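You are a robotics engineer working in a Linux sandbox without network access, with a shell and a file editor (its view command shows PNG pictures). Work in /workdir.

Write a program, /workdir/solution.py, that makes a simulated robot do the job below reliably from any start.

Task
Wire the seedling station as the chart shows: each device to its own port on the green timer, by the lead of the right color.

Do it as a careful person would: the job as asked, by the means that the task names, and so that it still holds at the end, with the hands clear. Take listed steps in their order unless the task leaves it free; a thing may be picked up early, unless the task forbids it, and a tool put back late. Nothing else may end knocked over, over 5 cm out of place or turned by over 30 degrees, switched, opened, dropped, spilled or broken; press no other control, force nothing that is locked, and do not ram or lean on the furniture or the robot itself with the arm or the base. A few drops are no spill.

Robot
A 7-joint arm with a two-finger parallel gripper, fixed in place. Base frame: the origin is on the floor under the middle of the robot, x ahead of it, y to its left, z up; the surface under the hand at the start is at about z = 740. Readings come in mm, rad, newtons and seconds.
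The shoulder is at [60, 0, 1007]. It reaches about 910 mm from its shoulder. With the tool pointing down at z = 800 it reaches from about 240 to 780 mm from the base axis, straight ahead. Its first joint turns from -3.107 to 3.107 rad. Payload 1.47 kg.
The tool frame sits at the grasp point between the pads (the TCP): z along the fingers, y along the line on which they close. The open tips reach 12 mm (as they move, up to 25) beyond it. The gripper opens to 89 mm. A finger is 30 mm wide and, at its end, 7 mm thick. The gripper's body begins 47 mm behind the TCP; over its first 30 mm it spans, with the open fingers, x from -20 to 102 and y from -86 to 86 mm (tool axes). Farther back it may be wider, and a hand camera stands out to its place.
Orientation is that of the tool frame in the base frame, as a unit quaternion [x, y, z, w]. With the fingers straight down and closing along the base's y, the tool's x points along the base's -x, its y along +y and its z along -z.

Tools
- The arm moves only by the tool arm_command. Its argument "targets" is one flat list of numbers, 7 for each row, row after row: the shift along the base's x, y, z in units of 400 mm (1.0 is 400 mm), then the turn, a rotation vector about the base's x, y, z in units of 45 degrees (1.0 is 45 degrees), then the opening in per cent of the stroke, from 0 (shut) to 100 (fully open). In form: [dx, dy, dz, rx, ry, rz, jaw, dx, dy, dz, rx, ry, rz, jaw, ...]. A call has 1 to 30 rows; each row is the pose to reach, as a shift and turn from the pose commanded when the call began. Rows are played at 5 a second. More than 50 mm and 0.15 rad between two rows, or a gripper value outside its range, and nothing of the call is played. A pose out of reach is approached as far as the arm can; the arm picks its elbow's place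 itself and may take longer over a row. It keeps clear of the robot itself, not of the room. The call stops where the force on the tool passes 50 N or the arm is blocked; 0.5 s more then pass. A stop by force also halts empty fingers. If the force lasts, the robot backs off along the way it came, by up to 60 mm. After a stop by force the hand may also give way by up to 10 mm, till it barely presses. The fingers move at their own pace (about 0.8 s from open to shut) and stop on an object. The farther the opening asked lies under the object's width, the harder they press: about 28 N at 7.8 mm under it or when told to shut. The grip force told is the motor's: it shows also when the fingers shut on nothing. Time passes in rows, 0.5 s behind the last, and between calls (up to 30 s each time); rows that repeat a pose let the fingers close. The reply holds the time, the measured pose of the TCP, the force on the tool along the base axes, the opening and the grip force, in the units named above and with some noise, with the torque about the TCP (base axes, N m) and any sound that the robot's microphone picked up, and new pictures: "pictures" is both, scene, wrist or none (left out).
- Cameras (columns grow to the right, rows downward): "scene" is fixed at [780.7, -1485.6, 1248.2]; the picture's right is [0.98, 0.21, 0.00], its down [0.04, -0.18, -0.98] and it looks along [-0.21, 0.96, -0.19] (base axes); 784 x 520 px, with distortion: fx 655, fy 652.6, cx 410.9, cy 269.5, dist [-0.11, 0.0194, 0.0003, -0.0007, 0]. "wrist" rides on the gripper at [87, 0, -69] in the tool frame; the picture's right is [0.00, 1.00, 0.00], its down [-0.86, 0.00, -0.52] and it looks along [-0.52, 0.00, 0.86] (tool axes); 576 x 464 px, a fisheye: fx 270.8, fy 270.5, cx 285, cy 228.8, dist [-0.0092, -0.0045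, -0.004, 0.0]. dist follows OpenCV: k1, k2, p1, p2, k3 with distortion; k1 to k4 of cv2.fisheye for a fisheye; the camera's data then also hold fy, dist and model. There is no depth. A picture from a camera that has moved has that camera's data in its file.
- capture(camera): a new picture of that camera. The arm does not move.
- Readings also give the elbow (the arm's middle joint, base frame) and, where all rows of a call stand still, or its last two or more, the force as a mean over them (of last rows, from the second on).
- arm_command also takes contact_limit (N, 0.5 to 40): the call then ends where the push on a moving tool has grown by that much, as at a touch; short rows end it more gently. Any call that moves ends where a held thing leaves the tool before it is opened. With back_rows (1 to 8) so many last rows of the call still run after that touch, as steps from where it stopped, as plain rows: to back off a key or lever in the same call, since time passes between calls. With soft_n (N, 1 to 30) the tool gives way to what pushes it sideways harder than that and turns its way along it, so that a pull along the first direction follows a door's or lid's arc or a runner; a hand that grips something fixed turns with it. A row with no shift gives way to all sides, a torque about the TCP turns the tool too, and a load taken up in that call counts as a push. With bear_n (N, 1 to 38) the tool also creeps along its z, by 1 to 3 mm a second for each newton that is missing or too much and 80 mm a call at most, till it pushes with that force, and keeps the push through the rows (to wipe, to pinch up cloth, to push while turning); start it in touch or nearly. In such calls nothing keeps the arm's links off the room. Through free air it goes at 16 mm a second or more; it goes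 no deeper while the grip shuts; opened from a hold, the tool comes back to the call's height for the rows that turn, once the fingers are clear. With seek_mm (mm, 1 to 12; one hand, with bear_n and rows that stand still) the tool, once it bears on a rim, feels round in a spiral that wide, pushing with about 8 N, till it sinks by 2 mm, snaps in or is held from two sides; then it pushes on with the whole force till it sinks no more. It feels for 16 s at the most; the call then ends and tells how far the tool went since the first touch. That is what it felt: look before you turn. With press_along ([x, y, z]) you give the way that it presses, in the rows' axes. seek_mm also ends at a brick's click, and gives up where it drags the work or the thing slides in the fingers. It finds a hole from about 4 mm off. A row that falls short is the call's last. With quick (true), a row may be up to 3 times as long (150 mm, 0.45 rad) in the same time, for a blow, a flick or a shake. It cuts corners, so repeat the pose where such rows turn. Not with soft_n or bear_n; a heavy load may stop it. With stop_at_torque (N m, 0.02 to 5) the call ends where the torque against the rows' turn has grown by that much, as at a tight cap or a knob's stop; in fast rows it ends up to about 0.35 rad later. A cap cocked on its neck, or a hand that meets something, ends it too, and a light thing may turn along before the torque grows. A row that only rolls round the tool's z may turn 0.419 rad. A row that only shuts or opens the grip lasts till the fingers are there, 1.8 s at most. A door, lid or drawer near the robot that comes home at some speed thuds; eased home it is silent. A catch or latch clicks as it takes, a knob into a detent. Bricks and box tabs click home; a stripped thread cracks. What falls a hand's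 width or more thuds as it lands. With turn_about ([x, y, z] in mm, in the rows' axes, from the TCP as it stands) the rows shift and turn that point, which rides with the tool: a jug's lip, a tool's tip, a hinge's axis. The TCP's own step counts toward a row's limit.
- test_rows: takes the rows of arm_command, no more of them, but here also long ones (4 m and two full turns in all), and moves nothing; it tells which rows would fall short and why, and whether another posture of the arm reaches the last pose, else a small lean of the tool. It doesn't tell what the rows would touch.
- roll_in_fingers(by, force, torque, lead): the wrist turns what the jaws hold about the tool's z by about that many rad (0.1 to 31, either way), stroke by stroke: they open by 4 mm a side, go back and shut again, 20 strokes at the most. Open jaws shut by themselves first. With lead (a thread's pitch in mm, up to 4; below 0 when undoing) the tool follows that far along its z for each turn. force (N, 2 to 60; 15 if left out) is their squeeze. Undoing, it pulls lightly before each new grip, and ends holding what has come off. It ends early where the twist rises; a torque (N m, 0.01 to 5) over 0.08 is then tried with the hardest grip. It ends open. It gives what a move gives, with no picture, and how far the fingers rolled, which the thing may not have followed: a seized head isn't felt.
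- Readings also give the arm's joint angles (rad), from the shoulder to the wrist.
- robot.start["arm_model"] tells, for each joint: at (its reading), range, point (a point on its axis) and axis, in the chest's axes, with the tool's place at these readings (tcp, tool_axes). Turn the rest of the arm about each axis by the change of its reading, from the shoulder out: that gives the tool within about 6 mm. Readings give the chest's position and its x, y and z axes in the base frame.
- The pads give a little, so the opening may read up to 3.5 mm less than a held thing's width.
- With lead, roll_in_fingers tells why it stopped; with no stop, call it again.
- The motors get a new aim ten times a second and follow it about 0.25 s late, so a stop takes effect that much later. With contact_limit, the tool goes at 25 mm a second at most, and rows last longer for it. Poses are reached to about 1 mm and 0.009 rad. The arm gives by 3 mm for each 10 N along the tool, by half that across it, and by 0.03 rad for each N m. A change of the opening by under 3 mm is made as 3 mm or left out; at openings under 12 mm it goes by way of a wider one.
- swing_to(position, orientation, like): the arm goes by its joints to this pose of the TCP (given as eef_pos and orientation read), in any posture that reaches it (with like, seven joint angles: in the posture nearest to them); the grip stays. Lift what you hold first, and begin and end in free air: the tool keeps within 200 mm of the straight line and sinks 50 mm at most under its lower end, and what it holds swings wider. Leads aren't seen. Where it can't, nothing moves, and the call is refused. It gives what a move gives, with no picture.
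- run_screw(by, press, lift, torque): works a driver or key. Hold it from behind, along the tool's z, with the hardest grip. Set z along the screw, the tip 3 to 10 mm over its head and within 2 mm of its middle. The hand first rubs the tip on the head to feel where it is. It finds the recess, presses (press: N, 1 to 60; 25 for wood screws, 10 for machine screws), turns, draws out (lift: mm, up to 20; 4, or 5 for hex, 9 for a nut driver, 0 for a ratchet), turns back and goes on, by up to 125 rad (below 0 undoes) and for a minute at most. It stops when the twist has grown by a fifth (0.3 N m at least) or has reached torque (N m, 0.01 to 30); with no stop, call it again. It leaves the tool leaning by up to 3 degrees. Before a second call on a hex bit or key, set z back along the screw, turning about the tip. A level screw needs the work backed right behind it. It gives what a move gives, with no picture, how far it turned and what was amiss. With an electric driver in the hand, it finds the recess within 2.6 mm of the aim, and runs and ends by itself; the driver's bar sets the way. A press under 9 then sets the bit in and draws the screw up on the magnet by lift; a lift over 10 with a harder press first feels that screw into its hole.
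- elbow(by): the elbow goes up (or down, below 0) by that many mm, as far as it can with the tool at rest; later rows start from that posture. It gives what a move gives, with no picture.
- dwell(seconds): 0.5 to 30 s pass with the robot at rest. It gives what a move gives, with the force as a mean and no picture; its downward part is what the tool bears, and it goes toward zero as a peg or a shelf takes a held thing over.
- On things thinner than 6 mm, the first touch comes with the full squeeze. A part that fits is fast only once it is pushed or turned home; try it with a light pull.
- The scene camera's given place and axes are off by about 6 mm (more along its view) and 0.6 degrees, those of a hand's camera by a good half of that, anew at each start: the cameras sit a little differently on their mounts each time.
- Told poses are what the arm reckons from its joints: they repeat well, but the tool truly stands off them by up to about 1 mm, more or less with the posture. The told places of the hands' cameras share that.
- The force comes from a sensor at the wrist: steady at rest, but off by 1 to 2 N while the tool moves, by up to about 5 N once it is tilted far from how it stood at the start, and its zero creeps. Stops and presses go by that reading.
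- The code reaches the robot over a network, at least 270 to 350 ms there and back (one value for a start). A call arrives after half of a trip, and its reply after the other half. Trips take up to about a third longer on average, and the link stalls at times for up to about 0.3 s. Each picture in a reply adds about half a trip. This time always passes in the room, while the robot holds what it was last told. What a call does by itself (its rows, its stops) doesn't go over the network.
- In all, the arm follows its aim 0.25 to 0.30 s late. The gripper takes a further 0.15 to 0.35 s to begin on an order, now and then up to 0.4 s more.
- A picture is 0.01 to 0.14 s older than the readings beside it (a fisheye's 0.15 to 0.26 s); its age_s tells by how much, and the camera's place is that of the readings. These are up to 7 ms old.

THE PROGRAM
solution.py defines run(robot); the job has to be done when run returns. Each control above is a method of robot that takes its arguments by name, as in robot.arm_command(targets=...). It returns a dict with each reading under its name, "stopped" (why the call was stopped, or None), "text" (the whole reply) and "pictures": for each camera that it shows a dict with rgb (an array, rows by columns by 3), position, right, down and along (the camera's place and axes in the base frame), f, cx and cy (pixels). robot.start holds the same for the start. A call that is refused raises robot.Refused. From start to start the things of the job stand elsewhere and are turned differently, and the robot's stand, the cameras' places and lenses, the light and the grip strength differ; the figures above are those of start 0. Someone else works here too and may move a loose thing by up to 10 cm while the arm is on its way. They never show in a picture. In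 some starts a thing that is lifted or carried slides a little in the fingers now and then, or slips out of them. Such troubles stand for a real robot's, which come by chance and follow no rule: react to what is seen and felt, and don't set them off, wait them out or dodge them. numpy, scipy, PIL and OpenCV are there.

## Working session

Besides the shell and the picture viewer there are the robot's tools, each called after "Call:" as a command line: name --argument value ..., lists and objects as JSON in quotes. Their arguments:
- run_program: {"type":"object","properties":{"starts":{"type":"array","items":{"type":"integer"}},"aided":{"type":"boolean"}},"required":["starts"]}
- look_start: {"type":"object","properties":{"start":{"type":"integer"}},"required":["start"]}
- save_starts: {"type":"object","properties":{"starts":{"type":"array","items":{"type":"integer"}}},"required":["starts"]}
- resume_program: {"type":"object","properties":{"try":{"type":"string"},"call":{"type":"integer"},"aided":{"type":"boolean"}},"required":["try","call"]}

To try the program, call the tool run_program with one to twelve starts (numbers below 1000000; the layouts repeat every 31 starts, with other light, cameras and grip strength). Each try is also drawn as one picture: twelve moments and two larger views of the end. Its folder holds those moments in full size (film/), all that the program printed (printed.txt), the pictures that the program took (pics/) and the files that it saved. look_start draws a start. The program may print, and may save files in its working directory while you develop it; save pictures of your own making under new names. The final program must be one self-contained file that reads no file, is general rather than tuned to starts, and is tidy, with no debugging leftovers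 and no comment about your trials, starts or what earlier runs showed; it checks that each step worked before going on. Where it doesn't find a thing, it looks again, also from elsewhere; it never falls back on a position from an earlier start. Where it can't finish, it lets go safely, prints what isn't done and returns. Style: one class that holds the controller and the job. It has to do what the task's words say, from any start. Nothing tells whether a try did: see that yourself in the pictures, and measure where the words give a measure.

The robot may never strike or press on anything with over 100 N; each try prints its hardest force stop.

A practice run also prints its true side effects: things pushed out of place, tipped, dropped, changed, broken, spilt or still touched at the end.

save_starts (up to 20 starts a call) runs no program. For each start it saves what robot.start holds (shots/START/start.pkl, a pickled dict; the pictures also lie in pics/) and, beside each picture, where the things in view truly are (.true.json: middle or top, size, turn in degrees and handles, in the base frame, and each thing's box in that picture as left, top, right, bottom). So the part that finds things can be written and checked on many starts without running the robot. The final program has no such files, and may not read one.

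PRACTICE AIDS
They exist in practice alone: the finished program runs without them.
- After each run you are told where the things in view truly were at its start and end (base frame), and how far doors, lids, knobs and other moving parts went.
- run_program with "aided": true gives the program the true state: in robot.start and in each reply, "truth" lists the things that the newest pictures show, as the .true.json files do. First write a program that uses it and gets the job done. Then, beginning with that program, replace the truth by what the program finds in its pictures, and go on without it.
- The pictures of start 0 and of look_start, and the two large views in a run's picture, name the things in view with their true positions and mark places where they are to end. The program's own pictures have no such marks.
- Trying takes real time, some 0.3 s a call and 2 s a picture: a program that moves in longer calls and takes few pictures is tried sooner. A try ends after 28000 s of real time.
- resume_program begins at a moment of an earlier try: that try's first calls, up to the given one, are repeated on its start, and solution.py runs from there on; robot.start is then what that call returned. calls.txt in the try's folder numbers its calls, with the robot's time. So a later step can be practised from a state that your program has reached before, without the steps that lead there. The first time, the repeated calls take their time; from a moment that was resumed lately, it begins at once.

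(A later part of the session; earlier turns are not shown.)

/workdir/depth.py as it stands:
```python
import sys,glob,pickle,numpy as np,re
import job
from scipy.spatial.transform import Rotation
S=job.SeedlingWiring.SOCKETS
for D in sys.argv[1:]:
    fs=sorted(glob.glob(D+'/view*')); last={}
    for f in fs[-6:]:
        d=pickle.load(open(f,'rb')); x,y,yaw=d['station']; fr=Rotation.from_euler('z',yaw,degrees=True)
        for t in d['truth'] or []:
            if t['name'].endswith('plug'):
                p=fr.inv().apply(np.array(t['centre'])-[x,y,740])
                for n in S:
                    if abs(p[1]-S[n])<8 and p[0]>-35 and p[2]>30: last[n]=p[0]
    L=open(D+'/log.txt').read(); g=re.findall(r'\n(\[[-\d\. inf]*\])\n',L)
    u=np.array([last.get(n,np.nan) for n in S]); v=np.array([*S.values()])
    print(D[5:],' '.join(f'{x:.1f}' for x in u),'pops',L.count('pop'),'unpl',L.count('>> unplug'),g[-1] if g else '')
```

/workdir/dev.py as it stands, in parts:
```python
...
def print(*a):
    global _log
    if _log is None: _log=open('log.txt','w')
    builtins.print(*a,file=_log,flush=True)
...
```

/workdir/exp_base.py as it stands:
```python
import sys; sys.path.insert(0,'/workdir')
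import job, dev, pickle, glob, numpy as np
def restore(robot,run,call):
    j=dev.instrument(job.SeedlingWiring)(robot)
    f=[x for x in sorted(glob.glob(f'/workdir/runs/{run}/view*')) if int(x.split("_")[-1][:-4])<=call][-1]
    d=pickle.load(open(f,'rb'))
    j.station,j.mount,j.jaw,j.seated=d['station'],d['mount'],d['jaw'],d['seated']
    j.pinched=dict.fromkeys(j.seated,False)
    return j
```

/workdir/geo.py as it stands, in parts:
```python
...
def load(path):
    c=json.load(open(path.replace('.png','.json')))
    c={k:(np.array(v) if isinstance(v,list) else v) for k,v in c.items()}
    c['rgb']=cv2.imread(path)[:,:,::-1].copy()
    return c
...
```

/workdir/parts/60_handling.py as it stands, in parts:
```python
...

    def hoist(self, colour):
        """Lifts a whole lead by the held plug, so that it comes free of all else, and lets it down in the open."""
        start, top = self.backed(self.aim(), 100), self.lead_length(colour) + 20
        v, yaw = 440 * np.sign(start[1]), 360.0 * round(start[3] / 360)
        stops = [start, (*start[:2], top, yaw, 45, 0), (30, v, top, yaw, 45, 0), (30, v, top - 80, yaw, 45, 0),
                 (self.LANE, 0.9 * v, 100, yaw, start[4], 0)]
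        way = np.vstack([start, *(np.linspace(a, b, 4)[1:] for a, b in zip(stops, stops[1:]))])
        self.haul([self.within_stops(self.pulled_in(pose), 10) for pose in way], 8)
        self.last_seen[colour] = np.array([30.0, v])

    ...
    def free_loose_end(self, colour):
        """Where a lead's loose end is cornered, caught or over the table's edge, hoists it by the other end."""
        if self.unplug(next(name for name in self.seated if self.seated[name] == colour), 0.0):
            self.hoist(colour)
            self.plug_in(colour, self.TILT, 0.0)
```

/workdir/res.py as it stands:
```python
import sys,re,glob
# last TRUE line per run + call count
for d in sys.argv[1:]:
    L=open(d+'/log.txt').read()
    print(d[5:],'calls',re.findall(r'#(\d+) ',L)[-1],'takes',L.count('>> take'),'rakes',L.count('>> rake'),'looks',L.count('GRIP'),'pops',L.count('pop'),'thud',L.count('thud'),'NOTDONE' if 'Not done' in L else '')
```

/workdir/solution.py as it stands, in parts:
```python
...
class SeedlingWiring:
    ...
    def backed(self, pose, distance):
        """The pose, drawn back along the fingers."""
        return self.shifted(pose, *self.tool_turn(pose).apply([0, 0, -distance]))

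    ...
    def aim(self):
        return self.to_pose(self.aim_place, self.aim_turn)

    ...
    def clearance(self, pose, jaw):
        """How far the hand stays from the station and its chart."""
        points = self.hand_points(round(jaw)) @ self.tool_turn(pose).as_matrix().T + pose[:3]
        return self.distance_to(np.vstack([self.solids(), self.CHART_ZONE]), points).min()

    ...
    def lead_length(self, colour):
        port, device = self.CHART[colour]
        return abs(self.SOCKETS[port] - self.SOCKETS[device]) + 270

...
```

View /workdir/v/a.jpg

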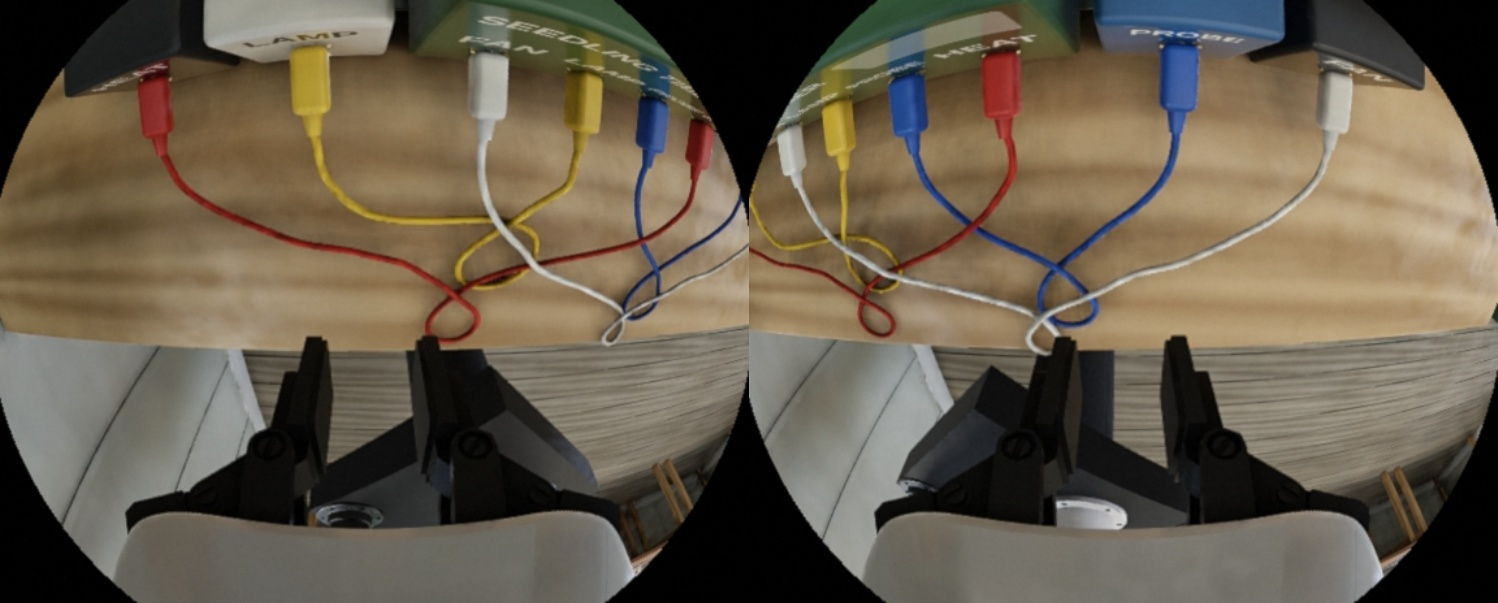

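Call:
run_program --starts '[224,225,226,227,228,229,230,252,255,257,258,264]'

```text
start 224: the program ran to its end; ended at 888 s after 346 calls; force stops 0; side effects: none; picture: runs/028_start224/film.png
truly, at the start (base frame, mm): red lead middle [688.0, 21.0, 743.0]; yellow lead middle [222.0, 574.0, 743.0]; yellow plug middle [291.0, 658.0, 748.0], turned -41.0 degrees; yellow plug middle [327.0, 627.0, 748.0], turned -41.0 degrees; blue lead middle [700.0, 77.0, 744.0]; blue plug middle [813.0, 84.0, 748.0], turned -73.0 degrees; white lead middle [77.0, 647.0, 742.0]; white plug middle [169.0, 770.0, 748.0], turned -46.0 degrees; white plug middle [203.0, 735.0, 748.0], turned -46.0 degrees
truly, at the end (base frame, mm): red lead middle [275.0, 289.0, 758.0]; red plug middle [475.0, 266.0, 780.0], turned 135.0 degrees; red plug middle [252.0, 488.0, 780.0], turned 135.0 degrees; yellow lead middle [313.0, 315.0, 765.0]; yellow plug middle [309.0, 431.0, 780.0], turned -42.0 degrees; yellow plug middle [401.0, 339.0, 780.0], turned -45.0 degrees; blue lead middle [419.0, 189.0, 758.0]; blue plug middle [530.0, 209.0, 780.0], turned -46.0 degrees; blue plug middle [437.0, 302.0, 780.0], turned -45.0 degrees; white lead middle [389.0, 203.0, 759.0]; white plug middle [587.0, 153.0, 780.0], turned -45.0 degrees; white plug middle [365.0, 376.0, 780.0], turned -45.0 degrees

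start 225: the program ran to its end; ended at 852 s after 330 calls; force stops 0; side effects: none; picture: runs/028_start225/film.png
truly, at the start (base frame, mm): red lead middle [655.0, 152.0, 742.0]; yellow lead middle [188.0, 645.0, 745.0]; yellow plug middle [280.0, 710.0, 749.0], turned -69.0 degrees; yellow plug middle [299.0, 674.0, 748.0], turned -64.0 degrees; blue lead middle [688.0, 21.0, 743.0]; blue plug middle [719.0, 131.0, 748.0], turned -28.0 degrees; blue plug middle [762.0, 108.0, 748.0], turned -28.0 degrees; white lead middle [181.0, 639.0, 743.0]; white plug middle [210.0, 790.0, 748.0], turned -22.0 degrees; white plug middle [255.0, 773.0, 748.0], turned -21.0 degrees
truly, at the end (base frame, mm): red lead middle [303.0, 381.0, 755.0]; red plug middle [475.0, 336.0, 780.0], turned -45.0 degrees; red plug middle [252.0, 558.0, 780.0], turned -43.0 degrees; yellow lead middle [292.0, 402.0, 760.0]; yellow plug middle [309.0, 502.0, 780.0], turned -44.0 degrees; yellow plug middle [401.0, 410.0, 780.0], turned -46.0 degrees; blue lead middle [417.0, 260.0, 759.0]; blue plug middle [530.0, 280.0, 779.0], turned -46.0 degrees; blue plug middle [438.0, 373.0, 780.0], turned -45.0 degrees; white lead middle [391.0, 316.0, 769.0]; white plug middle [365.0, 446.0, 780.0], turned -44.0 degrees; white plug middle [587.0, 224.0, 779.0], turned -45.0 degrees

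start 226: the program ran to its end; ended at 1493 s after 529 calls; force stops 0; side effects: none; picture: runs/028_start226/film.png
truly, at the start (base frame, mm): red lead middle [603.0, 78.0, 799.0]; red plug middle [680.0, 169.0, 750.0], turned -51.0 degrees; red plug middle [712.0, 133.0, 748.0], turned -51.0 degrees; yellow lead middle [174.0, 598.0, 743.0]; yellow plug middle [270.0, 661.0, 748.0], turned -69.0 degrees; yellow plug middle [287.0, 617.0, 748.0], turned -69.0 degrees; blue lead middle [640.0, 42.0, 743.0]; blue plug middle [741.0, 96.0, 748.0], turned -74.0 degrees; blue plug middle [754.0, 50.0, 748.0], turned -74.0 degrees; white lead middle [45.0, 586.0, 742.0]; white plug middle [126.0, 717.0, 748.0], turned -41.0 degrees; white plug middle [162.0, 686.0, 748.0], turned -41.0 degrees
truly, at the end (base frame, mm): red lead middle [282.0, 258.0, 768.0]; red plug middle [217.0, 453.0, 780.0], turned 136.0 degrees; red plug middle [439.0, 231.0, 780.0], turned -45.0 degrees; yellow lead middle [255.0, 283.0, 757.0]; yellow plug middle [366.0, 304.0, 780.0], turned -46.0 degrees; yellow plug middle [273.0, 396.0, 780.0], turned -43.0 degrees; blue lead middle [383.0, 155.0, 759.0]; blue plug middle [495.0, 175.0, 780.0], turned -45.0 degrees; blue plug middle [403.0, 266.0, 780.0], turned -44.0 degrees; white lead middle [353.0, 156.0, 766.0]; white plug middle [552.0, 118.0, 780.0], turned -45.0 degrees; white plug middle [329.0, 341.0, 780.0], turned -45.0 degrees

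start 227: the program ran to its end; ended at 1446 s after 512 calls; force stops 0; side effects: none; picture: runs/028_start227/film.png
truly, at the start (base frame, mm): red lead middle [650.0, 177.0, 743.0]; red plug middle [691.0, 325.0, 748.0], turned -25.0 degrees; red plug middle [735.0, 304.0, 748.0], turned -25.0 degrees; yellow lead middle [183.0, 642.0, 745.0]; yellow plug middle [217.0, 738.0, 748.0], turned -12.0 degrees; yellow plug middle [264.0, 728.0, 748.0], turned -12.0 degrees; blue lead middle [695.0, 184.0, 744.0]; blue plug middle [800.0, 240.0, 748.0], turned -69.0 degrees; blue plug middle [804.0, 191.0, 748.0], turned -71.0 degrees; white lead middle [45.0, 641.0, 742.0]; white plug middle [97.0, 786.0, 748.0], turned -29.0 degrees; white plug middle [139.0, 763.0, 748.0], turned -29.0 degrees
truly, at the end (base frame, mm): red lead middle [201.0, 359.0, 760.0]; red plug middle [404.0, 337.0, 780.0], turned 135.0 degrees; red plug middle [181.0, 558.0, 780.0], turned 135.0 degrees; yellow lead middle [225.0, 384.0, 759.0]; yellow plug middle [331.0, 410.0, 780.0], turned -45.0 degrees; yellow plug middle [238.0, 503.0, 780.0], turned -45.0 degrees; blue lead middle [347.0, 260.0, 759.0]; blue plug middle [459.0, 280.0, 780.0], turned -46.0 degrees; blue plug middle [367.0, 372.0, 780.0], turned -45.0 degrees; white lead middle [330.0, 263.0, 759.0]; white plug middle [517.0, 224.0, 780.0], turned -45.0 degrees; white plug middle [294.0, 446.0, 780.0], turned -44.0 degrees

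start 228: the program ran to its end; ended at 858 s after 337 calls; force stops 0; side effects: none; picture: runs/028_start228/film.png
truly, at the start (base frame, mm): red lead middle [663.0, 36.0, 742.0]; red plug middle [768.0, 154.0, 748.0], turned -64.0 degrees; red plug middle [789.0, 111.0, 748.0], turned -64.0 degrees; yellow lead middle [192.0, 477.0, 743.0]; yellow plug middle [227.0, 586.0, 748.0], turned -30.0 degrees; yellow plug middle [268.0, 562.0, 748.0], turned -30.0 degrees; blue lead middle [772.0, 0.0, 743.0]; blue plug middle [839.0, 93.0, 748.0], turned -48.0 degrees; blue plug middle [871.0, 57.0, 748.0], turned -48.0 degrees; white lead middle [134.0, 687.0, 742.0]; white plug middle [283.0, 727.0, 748.0], turned -84.0 degrees; white plug middle [288.0, 680.0, 748.0], turned -84.0 degrees
truly, at the end (base frame, mm): red lead middle [334.0, 270.0, 769.0]; red plug middle [288.0, 453.0, 780.0], turned -44.0 degrees; red plug middle [510.0, 231.0, 779.0], turned -47.0 degrees; yellow lead middle [353.0, 278.0, 766.0]; yellow plug middle [344.0, 396.0, 780.0], turned -45.0 degrees; yellow plug middle [436.0, 304.0, 780.0], turned -46.0 degrees; blue lead middle [453.0, 155.0, 762.0]; blue plug middle [566.0, 175.0, 780.0], turned -46.0 degrees; blue plug middle [474.0, 267.0, 780.0], turned -45.0 degrees; white lead middle [428.0, 160.0, 765.0]; white plug middle [622.0, 117.0, 780.0], turned -45.0 degrees; white plug middle [400.0, 340.0, 780.0], turned -45.0 degrees

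start 229: the program ran to its end; ended at 869 s after 313 calls; force stops 0; side effects: none; picture: runs/028_start229/film.png
truly, at the start (base frame, mm): red lead middle [650.0, 46.0, 742.0]; yellow lead middle [205.0, 558.0, 742.0]; yellow plug middle [264.0, 651.0, 748.0], turned -37.0 degrees; yellow plug middle [302.0, 623.0, 748.0], turned -37.0 degrees; blue lead middle [670.0, -22.0, 743.0]; blue plug middle [735.0, 71.0, 748.0], turned -47.0 degrees; blue plug middle [768.0, 36.0, 748.0], turned -47.0 degrees; white lead middle [110.0, 573.0, 742.0]; white plug middle [146.0, 722.0, 748.0], turned -23.0 degrees; white plug middle [190.0, 703.0, 748.0], turned -23.0 degrees
truly, at the end (base frame, mm): red lead middle [324.0, 332.0, 762.0]; red plug middle [252.0, 488.0, 780.0], turned -44.0 degrees; red plug middle [475.0, 266.0, 780.0], turned -45.0 degrees; yellow lead middle [313.0, 321.0, 762.0]; yellow plug middle [309.0, 432.0, 780.0], turned -44.0 degrees; yellow plug middle [401.0, 339.0, 780.0], turned -45.0 degrees; blue lead middle [417.0, 190.0, 761.0]; blue plug middle [530.0, 210.0, 780.0], turned -46.0 degrees; blue plug middle [438.0, 302.0, 780.0], turned -45.0 degrees; white lead middle [389.0, 200.0, 758.0]; white plug middle [587.0, 153.0, 780.0], turned -45.0 degrees; white plug middle [364.0, 375.0, 780.0], turned -45.0 degrees

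start 230: the program ran to its end; ended at 1054 s after 387 calls; force stops 0; side effects: none; picture: runs/028_start230/film.png
truly, at the start (base frame, mm): red lead middle [556.0, 61.0, 743.0]; red plug middle [629.0, 197.0, 748.0], turned -38.0 degrees; red plug middle [667.0, 167.0, 748.0], turned -38.0 degrees; yellow lead middle [58.0, 542.0, 743.0]; yellow plug middle [128.0, 632.0, 748.0], turned -50.0 degrees; yellow plug middle [159.0, 595.0, 748.0], turned -50.0 degrees; blue lead middle [657.0, -16.0, 743.0]; blue plug middle [704.0, 88.0, 748.0], turned -36.0 degrees; blue plug middle [743.0, 60.0, 748.0], turned -36.0 degrees; white lead middle [-62.0, 669.0, 742.0]; white plug middle [67.0, 751.0, 748.0], turned -67.0 degrees; white plug middle [86.0, 707.0, 748.0], turned -67.0 degrees
truly, at the end (base frame, mm): red lead middle [229.0, 306.0, 759.0]; red plug middle [182.0, 488.0, 780.0], turned -44.0 degrees; red plug middle [403.0, 266.0, 780.0], turned -47.0 degrees; yellow lead middle [245.0, 319.0, 766.0]; yellow plug middle [238.0, 431.0, 780.0], turned -43.0 degrees; yellow plug middle [331.0, 339.0, 780.0], turned -45.0 degrees; blue lead middle [347.0, 191.0, 760.0]; blue plug middle [460.0, 210.0, 780.0], turned -45.0 degrees; blue plug middle [367.0, 303.0, 780.0], turned -45.0 degrees; white lead middle [310.0, 219.0, 762.0]; white plug middle [516.0, 153.0, 780.0], turned -46.0 degrees; white plug middle [294.0, 376.0, 780.0], turned -45.0 degrees

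start 252: the program ran to its end; ended at 879 s after 346 calls; force stops 0; side effects: none; picture: runs/028_start252/film.png
truly, at the start (base frame, mm): red lead middle [584.0, 148.0, 743.0]; red plug middle [651.0, 288.0, 748.0], turned -34.0 degrees; red plug middle [690.0, 259.0, 748.0], turned -34.0 degrees; yellow lead middle [163.0, 654.0, 748.0]; yellow plug middle [214.0, 751.0, 748.0], turned -31.0 degrees; yellow plug middle [255.0, 726.0, 748.0], turned -31.0 degrees; blue lead middle [581.0, 40.0, 744.0]; blue plug middle [678.0, 97.0, 748.0], turned -68.0 degrees; blue plug middle [695.0, 57.0, 748.0], turned -71.0 degrees; white lead middle [-12.0, 542.0, 740.0]; white plug middle [79.0, 666.0, 748.0], turned -45.0 degrees; white plug middle [113.0, 632.0, 748.0], turned -45.0 degrees
truly, at the end (base frame, mm): red lead middle [205.0, 357.0, 759.0]; red plug middle [404.0, 336.0, 780.0], turned 135.0 degrees; red plug middle [182.0, 559.0, 780.0], turned 135.0 degrees; yellow lead middle [240.0, 387.0, 763.0]; yellow plug middle [238.0, 502.0, 780.0], turned -44.0 degrees; yellow plug middle [331.0, 410.0, 780.0], turned 135.0 degrees; blue lead middle [347.0, 261.0, 759.0]; blue plug middle [459.0, 280.0, 779.0], turned -46.0 degrees; blue plug middle [367.0, 373.0, 780.0], turned -45.0 degrees; white lead middle [330.0, 262.0, 762.0]; white plug middle [516.0, 223.0, 780.0], turned -45.0 degrees; white plug middle [294.0, 447.0, 780.0], turned -45.0 degrees

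start 255: the program ran to its end; ended at 1017 s after 374 calls; force stops 0; side effects: none; picture: runs/028_start255/film.png
truly, at the start (base frame, mm): red lead middle [688.0, 21.0, 743.0]; red plug middle [702.0, 177.0, 748.0], turned -18.0 degrees; red plug middle [754.0, 159.0, 749.0], turned -16.0 degrees; yellow lead middle [222.0, 574.0, 743.0]; yellow plug middle [291.0, 658.0, 748.0], turned -41.0 degrees; yellow plug middle [327.0, 627.0, 748.0], turned -41.0 degrees; blue lead middle [700.0, 78.0, 744.0]; blue plug middle [802.0, 133.0, 748.0], turned -73.0 degrees; blue plug middle [813.0, 84.0, 748.0], turned -73.0 degrees; white lead middle [77.0, 647.0, 742.0]; white plug middle [169.0, 770.0, 748.0], turned -46.0 degrees; white plug middle [202.0, 735.0, 748.0], turned -46.0 degrees
truly, at the end (base frame, mm): red lead middle [275.0, 286.0, 757.0]; red plug middle [474.0, 266.0, 779.0], turned 134.0 degrees; red plug middle [252.0, 488.0, 779.0], turned 136.0 degrees; yellow lead middle [311.0, 317.0, 765.0]; yellow plug middle [309.0, 432.0, 780.0], turned -45.0 degrees; yellow plug middle [400.0, 339.0, 780.0], turned -46.0 degrees; blue lead middle [420.0, 190.0, 758.0]; blue plug middle [530.0, 210.0, 780.0], turned -46.0 degrees; blue plug middle [438.0, 303.0, 780.0], turned -45.0 degrees; white lead middle [387.0, 203.0, 759.0]; white plug middle [587.0, 153.0, 780.0], turned -45.0 degrees; white plug middle [364.0, 376.0, 780.0], turned -45.0 degrees

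start 257: the program ran to its end; ended at 1284 s after 512 calls; force stops 0; side effects: none; picture: runs/028_start257/film.png
truly, at the start (base frame, mm): red lead middle [603.0, 78.0, 799.0]; red plug middle [680.0, 169.0, 750.0], turned -51.0 degrees; red plug middle [712.0, 133.0, 748.0], turned -51.0 degrees; yellow lead middle [174.0, 598.0, 743.0]; yellow plug middle [270.0, 661.0, 748.0], turned -69.0 degrees; yellow plug middle [287.0, 617.0, 748.0], turned -69.0 degrees; blue lead middle [640.0, 42.0, 743.0]; blue plug middle [741.0, 96.0, 748.0], turned -74.0 degrees; blue plug middle [754.0, 50.0, 748.0], turned -74.0 degrees; white lead middle [45.0, 586.0, 742.0]; white plug middle [126.0, 717.0, 748.0], turned -41.0 degrees; white plug middle [162.0, 686.0, 748.0], turned -41.0 degrees; wiring chart middle [704.0, 418.0, 873.0], turned -57.0 degrees; seedling flat middle [447.0, 684.0, 779.0], turned -45.0 degrees
truly, at the end (base frame, mm): red lead middle [286.0, 298.0, 771.0]; red plug middle [217.0, 453.0, 781.0], turned -124.0 degrees; red plug middle [438.0, 231.0, 780.0], turned -57.0 degrees; yellow lead middle [255.0, 285.0, 756.0]; yellow plug middle [365.0, 304.0, 780.0], turned -46.0 degrees; yellow plug middle [273.0, 396.0, 780.0], turned -44.0 degrees; blue lead middle [382.0, 156.0, 757.0]; blue plug middle [495.0, 175.0, 779.0], turned -46.0 degrees; blue plug middle [403.0, 267.0, 780.0], turned -44.0 degrees; white lead middle [367.0, 158.0, 759.0]; white plug middle [552.0, 118.0, 780.0], turned -45.0 degrees; white plug middle [329.0, 341.0, 780.0], turned -45.0 degrees

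start 258: the program ran to its end; ended at 1437 s after 505 calls; force stops 0; side effects: none; picture: runs/028_start258/film.png
truly, at the start (base frame, mm): red lead middle [650.0, 177.0, 743.0]; red plug middle [691.0, 325.0, 748.0], turned -25.0 degrees; red plug middle [735.0, 304.0, 748.0], turned -25.0 degrees; yellow lead middle [183.0, 642.0, 745.0]; yellow plug middle [217.0, 738.0, 748.0], turned -12.0 degrees; yellow plug middle [264.0, 728.0, 748.0], turned -12.0 degrees; blue lead middle [695.0, 184.0, 744.0]; blue plug middle [800.0, 240.0, 748.0], turned -69.0 degrees; blue plug middle [804.0, 191.0, 748.0], turned -71.0 degrees; white lead middle [45.0, 641.0, 742.0]; white plug middle [97.0, 786.0, 748.0], turned -29.0 degrees; white plug middle [139.0, 763.0, 748.0], turned -29.0 degrees
truly, at the end (base frame, mm): red lead middle [204.0, 358.0, 758.0]; red plug middle [403.0, 336.0, 779.0], turned 134.0 degrees; red plug middle [181.0, 559.0, 780.0], turned 136.0 degrees; yellow lead middle [255.0, 449.0, 768.0]; yellow plug middle [238.0, 503.0, 780.0], turned -45.0 degrees; yellow plug middle [330.0, 410.0, 780.0], turned -45.0 degrees; blue lead middle [349.0, 259.0, 759.0]; blue plug middle [460.0, 281.0, 780.0], turned -45.0 degrees; blue plug middle [367.0, 373.0, 780.0], turned -45.0 degrees; white lead middle [330.0, 263.0, 760.0]; white plug middle [517.0, 224.0, 780.0], turned -45.0 degrees; white plug middle [294.0, 447.0, 780.0], turned -45.0 degrees

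start 264: the program ran to its end; ended at 2573 s after 1023 calls; force stops 0; side effects: none; picture: runs/028_start264/film.png
truly, at the start (base frame, mm): red lead middle [611.0, 234.0, 820.0]; red plug middle [687.0, 269.0, 748.0], turned -72.0 degrees; yellow lead middle [164.0, 568.0, 743.0]; yellow plug middle [207.0, 671.0, 748.0], turned -28.0 degrees; yellow plug middle [249.0, 648.0, 748.0], turned -28.0 degrees; blue lead middle [726.0, 178.0, 743.0]; blue plug middle [834.0, 214.0, 748.0], turned -84.0 degrees; blue plug middle [839.0, 166.0, 748.0], turned -84.0 degrees; white lead middle [60.0, 697.0, 742.0]; white plug middle [174.0, 800.0, 748.0], turned -57.0 degrees; white plug middle [200.0, 760.0, 748.0], turned -57.0 degrees
truly, at the end (base frame, mm): red lead middle [364.0, 380.0, 820.0]; red plug middle [586.0, 310.0, 793.0], turned 53.0 degrees; red plug middle [217.0, 524.0, 780.0], turned -45.0 degrees; yellow lead middle [302.0, 395.0, 754.0]; yellow plug middle [273.0, 467.0, 780.0], turned -44.0 degrees; yellow plug middle [366.0, 374.0, 779.0], turned -44.0 degrees; blue lead middle [382.0, 225.0, 759.0]; blue plug middle [495.0, 245.0, 779.0], turned -46.0 degrees; blue plug middle [402.0, 338.0, 780.0], turned -45.0 degrees; white lead middle [366.0, 227.0, 759.0]; white plug middle [551.0, 188.0, 780.0], turned -45.0 degrees; white plug middle [329.0, 411.0, 780.0], turned -44.0 degrees
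Not done: the red lead is not plugged into the timer HEAT socket.
```

```bash
cd /workdir; ls runs/028_start264/pics/*wrist*.png | wc -l; python - <<'E'
import glob, cv2, numpy as np
fs=sorted(glob.glob('runs/028_start264/pics/*wrist*.png'),key=lambda f:int(f.split('/')[-1].split('_')[0]))
print([f.split('/')[-1].split('_')[0] for f in fs])
g=sorted(glob.glob('runs/028_start257/pics/*wrist*.png'))[-2:]
cv2.imwrite('v/b.jpg',np.hstack([cv2.imread(f) for f in g]))
E
```

```text
173
['000', '001', '002', '003', '005', '008', '011', '012', '016', '056', '057', '072', '075', '118', '120', '121', '131', '132', '142', '143', '156', '158', '161', '174', '176', '219', '220', '223', '224', '226', '228', '230', '231', '233', '235', '236', '238', '250', '251', '252', '255', '256', '257', '258', '260', '262', '277', '278', '315', '324', '325', '332', '333', '340', '342', '349', '351', '363', '364', '415', '416', '417', '430', '431', '462', '464', '508', '509', '510', '518', '519', '547', '548', '580', '581', '582', '583', '584', '586', '587', '589', '591', '592', '596', '597', '598', '599', '602', '603', '606', '651', '652', '667', '668', '669', '670', '671', '672', '675', '676', '689', '690', '708', '709', '716', '717', '728', '729', '815', '850', '851', '852', '854', '855', '856', '858', '860', '862', '863', '865', '866', '914', '916', '918', '920', '921', '922', '923', '925', '927', '929', '930', '931', '932', '933', '935', '937', '939', '941', '942', '943', '944', '946', '948', '950', '952', '953', '1008', '1010', '1013', '1015', '1016', '1017', '1018', '1020', '1022', '1024', '1025', '1026', '1073', '1075', '1077', '1079', '1080', '1081', '1082', '1084', '1086', '1088', '1089', '1090', '1091', '1092']
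```

View /workdir/runs/028_start264/film.png

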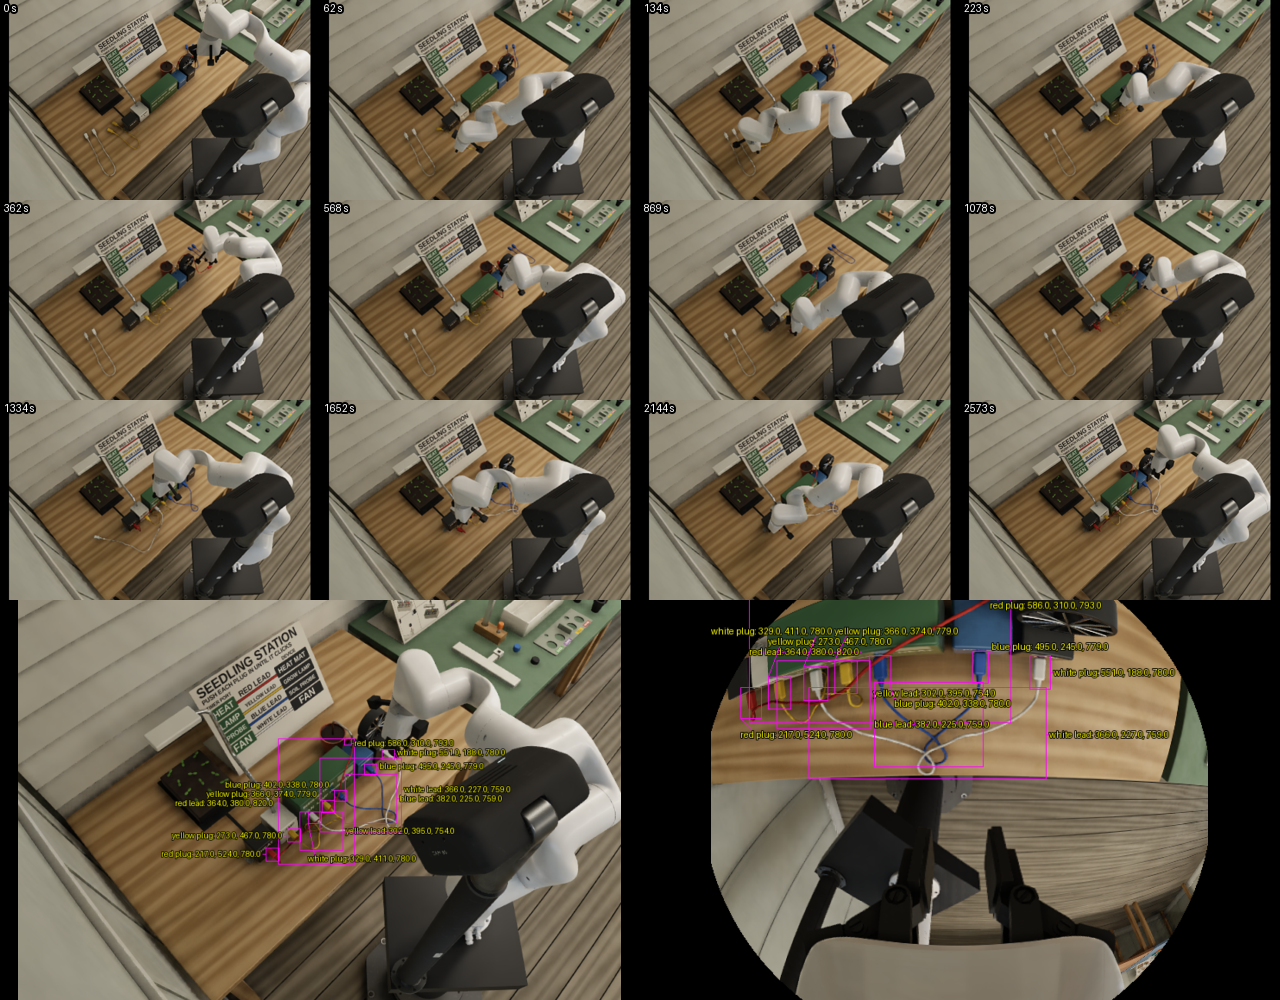

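View /workdir/v/b.jpg

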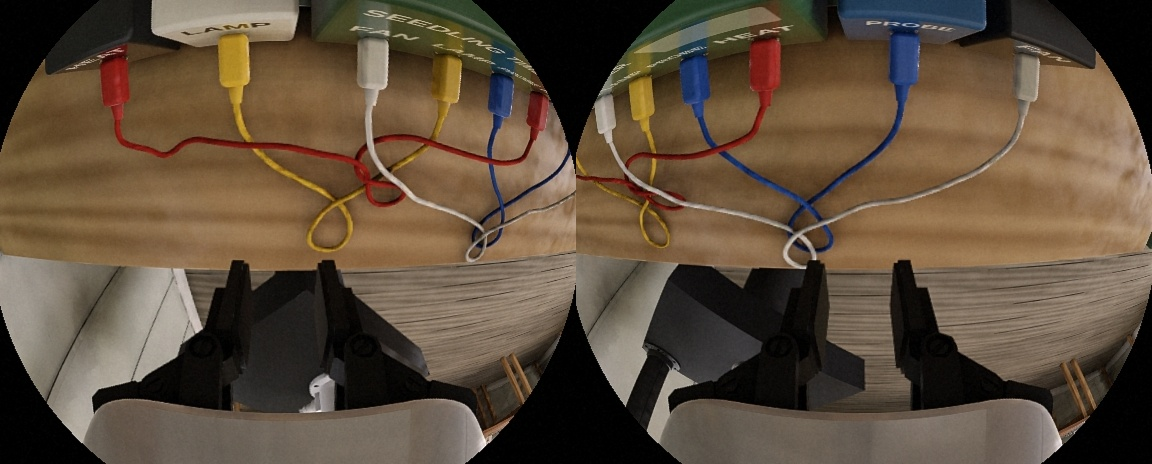

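```bash
cd /workdir && python - <<'E'
import cv2, numpy as np
ids=['118','132','143','158','176','219','220','238','277','315','324','340']
ims=[]
for i in ids:
    im=cv2.imread(f'runs/028_start264/pics/{i}_wrist.png'); im=cv2.resize(im,None,fx=.68,fy=.68,interpolation=cv2.INTER_AREA); cv2.putText(im,i,(3,16),0,.6,(0,255,255),2); ims.append(im)
cv2.imwrite('v/a.jpg',np.vstack([np.hstack(ims[i:i+4]) for i in range(0,12,4)]))
E
cat exp.py; sed -n 100,104p runs/028_start264/calls.txt
```

```text
import sys; sys.path.insert(0,'/workdir')
from exp_base import *
def run(robot):
    RUN,CALL,*code=open('/workdir/call.txt').read().split(None,2)
    j=restore(robot,RUN,int(CALL)); dev.print('<< find_station')
    exec(code[0],dict(j=j,np=np,dev=dev))
100 273.7 s arm_command
101 278.5 s arm_command
102 281.0 s arm_command
103 285.7 s arm_command
104 288.6 s arm_command
```

View /workdir/v/a.jpg

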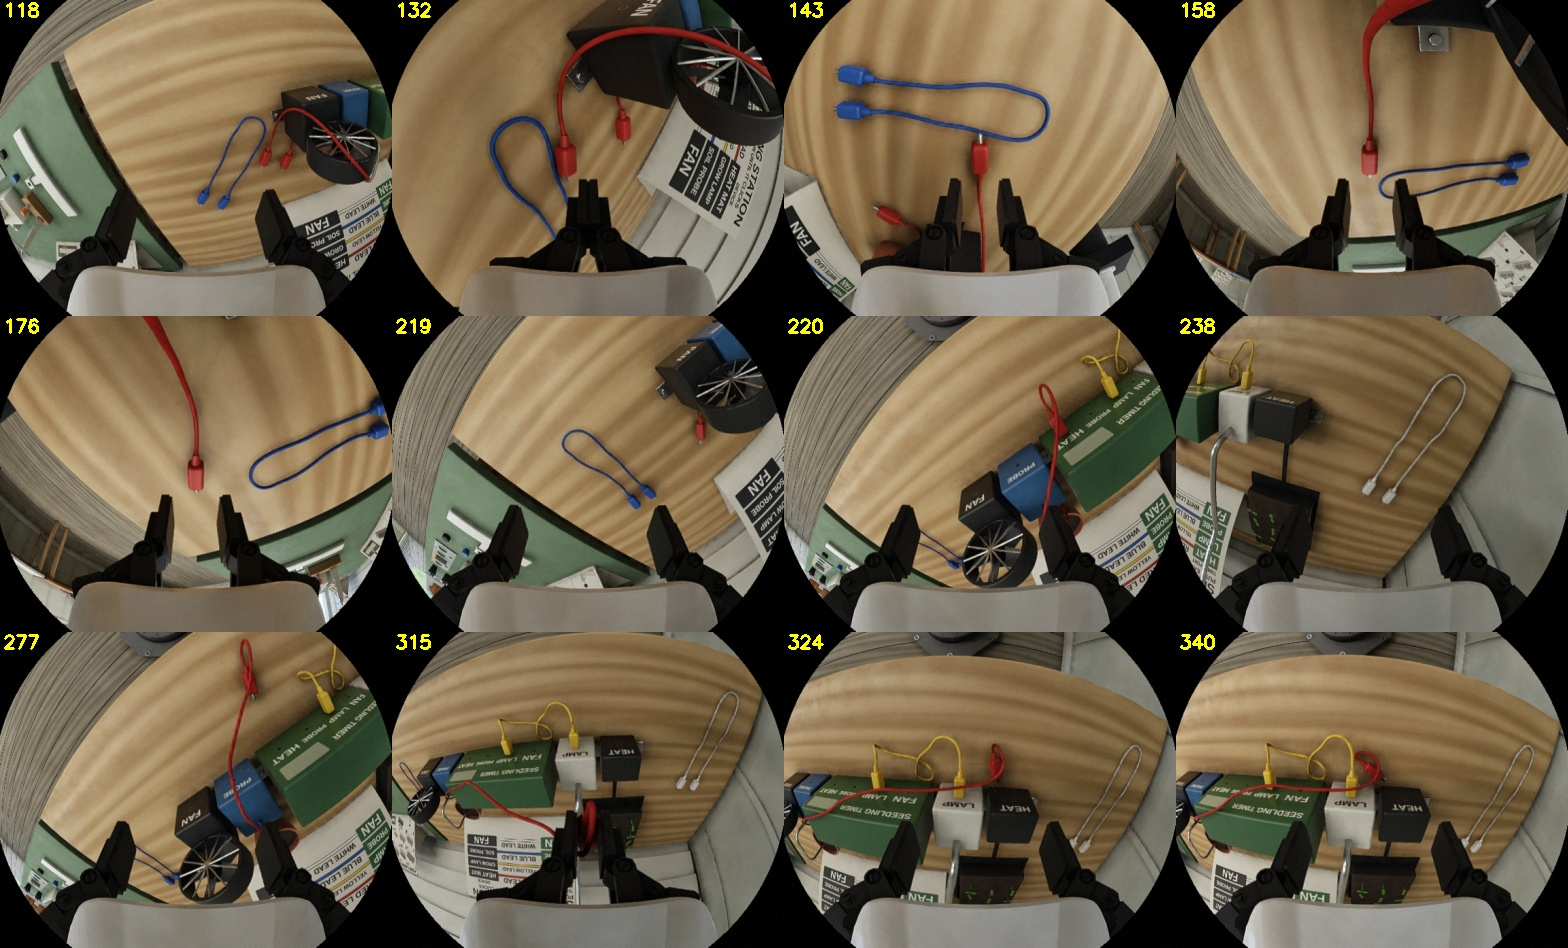

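```bash
cd /workdir && cp solution.py solution_v9.py && python - <<'E'
p='parts/60_handling.py'; s=open(p).read()
old=s[s.index("    def hoist(self"):s.index("        way = np.vstack([start, *(np.linspace(a, b, 4)")]
new='''    def hoist(self, colour, other=None):
        """Lifts a whole lead by the held plug, so that it comes free of all else, and lets it down in the open.

        If the lead's other plug is given, the hand rises over it, so as not to tow it along the station.
        """
        start, top = self.backed(self.aim(), 100), self.lead_length(colour) + 20
        over = other.place[:2] if other else start[:2]
        v, yaw = 440 * np.sign(over[1]), 360.0 * round(start[3] / 360)
        stops = [start, (*over, top, yaw, 45, 0), (30, v, top, yaw, 45, 0), (30, v, top - 80, yaw, 45, 0),
                 (self.LANE, 0.9 * v, 100, yaw, start[4], 0)]
'''
s=s.replace(old,new)
old='''self.seated[name] == colour), 0.0):
            self.hoist(colour)
'''
assert old in s
s=s.replace(old,'''self.seated[name] == colour), 0.0):
            self.hoist(colour, self.plugs[0] if self.plugs else None)
''')
open(p,'w').write(s)
E
sh build.sh; cp devsol.py solution.py; python - <<'E'
import pickle, numpy as np, job
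from types import SimpleNamespace
d=pickle.load(open('runs/025_start109/view_0203.pkl','rb'))
j=job.SeedlingWiring(SimpleNamespace(start=d['reply'])); j.station=d['station']; j.mount=d['mount']; j.seated=d['seated']
j.aim=lambda: np.array([-45,-78,40,0,15,0.])
j.haul=lambda way,l: print(np.round([[*w,j.clearance(w,16)] for w in way]))
j.hoist('red',SimpleNamespace(place=np.array([140,-273,0.])))
E
```

```text
[[ -71.  -78.  137.    0.   15.    0.   58.]
 [  -1. -143.  293.    0.   25.    0.  113.]
 [  70. -208.  449.    0.   35.    0.  235.]
 [  84. -251.  604.    0.   45.    0.  353.]
 [  45. -299.  604.    0.   45.    0.  373.]
 [   4. -344.  604.    0.   45.    0.  397.]
 [ -41. -384.  604.    0.   45.    0.  422.]
 [ -17. -403.  578.    0.   45.    0.  391.]
 [   6. -421.  551.    0.   45.    0.  355.]
 [  26. -437.  524.    0.   45.    0.  322.]
 [ -20. -425.  383.    0.   35.    0.  235.]
 [ -70. -411.  242.    0.   25.    0.  157.]
 [-120. -396.  100.    0.   15.    0.  154.]]
```

Call:
run_program --starts '[264,109,295,326,357,388]' --aided true

```text
start 264: the program ran to its end; ended at 1229 s after 450 calls; force stops 0; side effects: none; picture: runs/029_start264/film.png
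truly, at the start (base frame, mm): red lead middle [611.0, 234.0, 820.0]; red plug middle [687.0, 269.0, 748.0], turned -72.0 degrees; yellow lead middle [164.0, 568.0, 743.0]; yellow plug middle [207.0, 671.0, 748.0], turned -28.0 degrees; yellow plug middle [249.0, 648.0, 748.0], turned -28.0 degrees; blue lead middle [726.0, 178.0, 743.0]; blue plug middle [834.0, 214.0, 748.0], turned -84.0 degrees; blue plug middle [839.0, 166.0, 748.0], turned -84.0 degrees; white lead middle [60.0, 697.0, 742.0]; white plug middle [174.0, 800.0, 748.0], turned -57.0 degrees; white plug middle [200.0, 760.0, 748.0], turned -57.0 degrees
truly, at the end (base frame, mm): red lead middle [246.0, 338.0, 754.0]; red plug middle [217.0, 524.0, 780.0], turned -40.0 degrees; red plug middle [439.0, 301.0, 779.0], turned -45.0 degrees; yellow lead middle [300.0, 396.0, 757.0]; yellow plug middle [273.0, 467.0, 780.0], turned -44.0 degrees; yellow plug middle [366.0, 374.0, 780.0], turned -45.0 degrees; blue lead middle [382.0, 225.0, 758.0]; blue plug middle [495.0, 245.0, 779.0], turned -46.0 degrees; blue plug middle [403.0, 337.0, 780.0], turned -44.0 degrees; white lead middle [367.0, 227.0, 758.0]; white plug middle [552.0, 189.0, 780.0], turned -45.0 degrees; white plug middle [329.0, 411.0, 779.0], turned -44.0 degrees

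start 109: the program ran to its end; ended at 1435 s after 505 calls; force stops 0; side effects: none; picture: runs/029_start109/film.png
truly, at the start (base frame, mm): red lead middle [611.0, 234.0, 820.0]; red plug middle [687.0, 269.0, 748.0], turned -72.0 degrees; red plug middle [702.0, 223.0, 748.0], turned -72.0 degrees; yellow lead middle [165.0, 568.0, 743.0]; yellow plug middle [207.0, 671.0, 748.0], turned -28.0 degrees; blue lead middle [726.0, 178.0, 743.0]; blue plug middle [834.0, 214.0, 748.0], turned -84.0 degrees; blue plug middle [839.0, 166.0, 748.0], turned -84.0 degrees; white lead middle [60.0, 697.0, 742.0]; white plug middle [174.0, 800.0, 748.0], turned -57.0 degrees; white plug middle [200.0, 760.0, 748.0], turned -57.0 degrees
truly, at the end (base frame, mm): red lead middle [244.0, 328.0, 756.0]; red plug middle [217.0, 524.0, 780.0], turned 135.0 degrees; red plug middle [439.0, 301.0, 779.0], turned -46.0 degrees; yellow lead middle [301.0, 395.0, 757.0]; yellow plug middle [273.0, 466.0, 780.0], turned -44.0 degrees; yellow plug middle [366.0, 375.0, 780.0], turned -45.0 degrees; blue lead middle [382.0, 225.0, 758.0]; blue plug middle [495.0, 245.0, 779.0], turned -46.0 degrees; blue plug middle [403.0, 338.0, 780.0], turned -45.0 degrees; white lead middle [367.0, 227.0, 759.0]; white plug middle [552.0, 189.0, 780.0], turned -45.0 degrees; white plug middle [329.0, 411.0, 780.0], turned -44.0 degrees

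start 295: the program ran to its end; ended at 1241 s after 442 calls; force stops 0; side effects: none; picture: runs/029_start295/film.png
truly, at the start (base frame, mm): red lead middle [611.0, 234.0, 820.0]; red plug middle [687.0, 269.0, 748.0], turned -72.0 degrees; red plug middle [702.0, 224.0, 748.0], turned -72.0 degrees; yellow lead middle [164.0, 568.0, 743.0]; yellow plug middle [207.0, 671.0, 748.0], turned -28.0 degrees; yellow plug middle [249.0, 648.0, 748.0], turned -28.0 degrees; blue lead middle [726.0, 178.0, 743.0]; blue plug middle [834.0, 214.0, 748.0], turned -84.0 degrees; blue plug middle [839.0, 166.0, 748.0], turned -84.0 degrees; white lead middle [60.0, 697.0, 742.0]; white plug middle [174.0, 800.0, 748.0], turned -57.0 degrees; white plug middle [200.0, 760.0, 748.0], turned -57.0 degrees
truly, at the end (base frame, mm): red lead middle [243.0, 328.0, 756.0]; red plug middle [217.0, 524.0, 780.0], turned 135.0 degrees; red plug middle [439.0, 301.0, 779.0], turned -45.0 degrees; yellow lead middle [300.0, 396.0, 757.0]; yellow plug middle [273.0, 467.0, 780.0], turned -44.0 degrees; yellow plug middle [365.0, 374.0, 780.0], turned -45.0 degrees; blue lead middle [382.0, 224.0, 759.0]; blue plug middle [495.0, 245.0, 780.0], turned -46.0 degrees; blue plug middle [402.0, 337.0, 780.0], turned -45.0 degrees; white lead middle [366.0, 227.0, 759.0]; white plug middle [552.0, 189.0, 780.0], turned -45.0 degrees; white plug middle [328.0, 410.0, 779.0], turned -44.0 degrees

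start 326: the program ran to its end; ended at 1163 s after 411 calls; force stops 0; side effects: none; picture: runs/029_start326/film.png
truly, at the start (base frame, mm): red lead middle [611.0, 234.0, 820.0]; red plug middle [687.0, 269.0, 748.0], turned -72.0 degrees; red plug middle [702.0, 224.0, 748.0], turned -72.0 degrees; yellow lead middle [164.0, 568.0, 743.0]; yellow plug middle [207.0, 671.0, 748.0], turned -28.0 degrees; yellow plug middle [249.0, 648.0, 748.0], turned -28.0 degrees; blue lead middle [726.0, 178.0, 743.0]; blue plug middle [834.0, 214.0, 748.0], turned -84.0 degrees; blue plug middle [839.0, 166.0, 748.0], turned -84.0 degrees; white lead middle [60.0, 697.0, 742.0]; white plug middle [174.0, 800.0, 748.0], turned -57.0 degrees; white plug middle [200.0, 760.0, 748.0], turned -57.0 degrees
truly, at the end (base frame, mm): red lead middle [249.0, 334.0, 768.0]; red plug middle [217.0, 524.0, 780.0], turned 123.0 degrees; red plug middle [439.0, 301.0, 780.0], turned -45.0 degrees; yellow lead middle [301.0, 396.0, 757.0]; yellow plug middle [273.0, 467.0, 780.0], turned -45.0 degrees; yellow plug middle [366.0, 375.0, 780.0], turned -45.0 degrees; blue lead middle [383.0, 224.0, 759.0]; blue plug middle [495.0, 245.0, 780.0], turned -45.0 degrees; blue plug middle [402.0, 337.0, 780.0], turned -45.0 degrees; white lead middle [366.0, 227.0, 759.0]; white plug middle [551.0, 188.0, 780.0], turned -45.0 degrees; white plug middle [329.0, 411.0, 780.0], turned -45.0 degrees

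start 357: the program ran to its end; ended at 1386 s after 466 calls; force stops 0; side effects: none; picture: runs/029_start357/film.png
truly, at the start (base frame, mm): red lead middle [611.0, 234.0, 820.0]; red plug middle [687.0, 269.0, 748.0], turned -72.0 degrees; red plug middle [702.0, 224.0, 748.0], turned -72.0 degrees; yellow lead middle [164.0, 568.0, 743.0]; yellow plug middle [207.0, 671.0, 748.0], turned -28.0 degrees; yellow plug middle [249.0, 648.0, 748.0], turned -28.0 degrees; blue lead middle [726.0, 178.0, 743.0]; blue plug middle [834.0, 214.0, 748.0], turned -84.0 degrees; blue plug middle [839.0, 166.0, 748.0], turned -84.0 degrees; white lead middle [60.0, 697.0, 742.0]; white plug middle [174.0, 800.0, 748.0], turned -57.0 degrees; white plug middle [200.0, 760.0, 748.0], turned -57.0 degrees
truly, at the end (base frame, mm): red lead middle [311.0, 369.0, 756.0]; red plug middle [217.0, 524.0, 780.0], turned -44.0 degrees; red plug middle [439.0, 301.0, 780.0], turned -47.0 degrees; yellow lead middle [282.0, 410.0, 768.0]; yellow plug middle [273.0, 466.0, 780.0], turned -44.0 degrees; yellow plug middle [366.0, 375.0, 780.0], turned -45.0 degrees; blue lead middle [385.0, 222.0, 759.0]; blue plug middle [495.0, 245.0, 780.0], turned -46.0 degrees; blue plug middle [402.0, 337.0, 780.0], turned -44.0 degrees; white lead middle [366.0, 226.0, 758.0]; white plug middle [552.0, 188.0, 780.0], turned -45.0 degrees; white plug middle [329.0, 411.0, 780.0], turned -44.0 degrees

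start 388: the program ran to its end; ended at 1310 s after 484 calls; force stops 0; side effects: none; picture: runs/029_start388/film.png
truly, at the start (base frame, mm): red lead middle [611.0, 234.0, 820.0]; red plug middle [687.0, 269.0, 748.0], turned -72.0 degrees; red plug middle [702.0, 224.0, 748.0], turned -72.0 degrees; yellow lead middle [164.0, 568.0, 743.0]; yellow plug middle [207.0, 671.0, 748.0], turned -28.0 degrees; yellow plug middle [249.0, 648.0, 748.0], turned -28.0 degrees; blue lead middle [726.0, 178.0, 743.0]; blue plug middle [834.0, 214.0, 748.0], turned -84.0 degrees; blue plug middle [839.0, 166.0, 748.0], turned -84.0 degrees; white lead middle [60.0, 697.0, 742.0]; white plug middle [174.0, 800.0, 748.0], turned -57.0 degrees; white plug middle [200.0, 760.0, 748.0], turned -57.0 degrees
truly, at the end (base frame, mm): red lead middle [275.0, 335.0, 759.0]; red plug middle [217.0, 523.0, 780.0], turned -41.0 degrees; red plug middle [439.0, 301.0, 779.0], turned -45.0 degrees; yellow lead middle [301.0, 395.0, 757.0]; yellow plug middle [273.0, 467.0, 780.0], turned -44.0 degrees; yellow plug middle [366.0, 375.0, 779.0], turned -45.0 degrees; blue lead middle [383.0, 226.0, 759.0]; blue plug middle [495.0, 245.0, 780.0], turned -45.0 degrees; blue plug middle [403.0, 338.0, 780.0], turned -45.0 degrees; white lead middle [354.0, 235.0, 757.0]; white plug middle [552.0, 189.0, 780.0], turned -45.0 degrees; white plug middle [329.0, 411.0, 780.0], turned -45.0 degrees
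```

```bash
cd /workdir; python res.py runs/029*; python depth.py runs/029* 2>&1 | cut -c1-90; for d in runs/029*; do echo "== $d"; awk '/^>> hoist/{f=1} f&&/stopped|heard/{print} /^<< hoist/{f=0; print "hoist end"}' $d/log.txt | cut -c1-130; done
```

```text
029_start109 calls 505 takes 13 rakes 5 looks 50 pops 1 thud 0 
029_start264 calls 450 takes 10 rakes 3 looks 38 pops 1 thud 0 
029_start295 calls 442 takes 11 rakes 2 looks 40 pops 1 thud 0 
029_start326 calls 411 takes 11 rakes 2 looks 41 pops 1 thud 0 
029_start357 calls 466 takes 13 rakes 6 looks 53 pops 1 thud 0 
029_start388 calls 484 takes 11 rakes 5 looks 46 pops 1 thud 0 
029_start109 -15.0 -16.4 -15.6 -14.9 -14.9 -15.6 -15.5 -14.8 pops 1 unpl 1 
029_start264 -15.9 -16.6 -16.6 -16.6 -16.5 -16.5 -16.5 -15.7 pops 1 unpl 1 
029_start295 -15.7 -16.6 -18.2 -17.7 -17.8 -17.3 -17.5 -17.0 pops 1 unpl 1 
029_start326 -14.9 -15.8 -16.0 -15.4 -17.0 -16.4 -16.6 -17.5 pops 1 unpl 1 
029_start357 -15.1 -16.5 -15.8 -15.0 -16.4 -15.7 -15.7 -15.6 pops 1 unpl 1 
029_start388 -15.8 -15.8 -15.9 -15.3 -15.3 -16.1 -16.2 -15.6 pops 1 unpl 1 
== runs/029_start109
hoist end
== runs/029_start264
hoist end
== runs/029_start295
  #174 arm_ t=516.9 at=[-25.5, -120.5, 238.0, 0.4, 21.7, 0.0] F=[0.1, 0.8, -0.7] w=16.9 q137=0.4,0.2,2.8  stopped in row 6: the he
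hoist end
== runs/029_start326
hoist end
== runs/029_start357
hoist end
== runs/029_start388
  #194 arm_ t=589.7 at=[65.9, -203.4, 440.1, 0.2, 34.4, -0.1] F=[-0.4, 0.5, -0.5] w=18.9 q137=0.4,0.0,2.7  stopped in row 8: the f
hoist end
```

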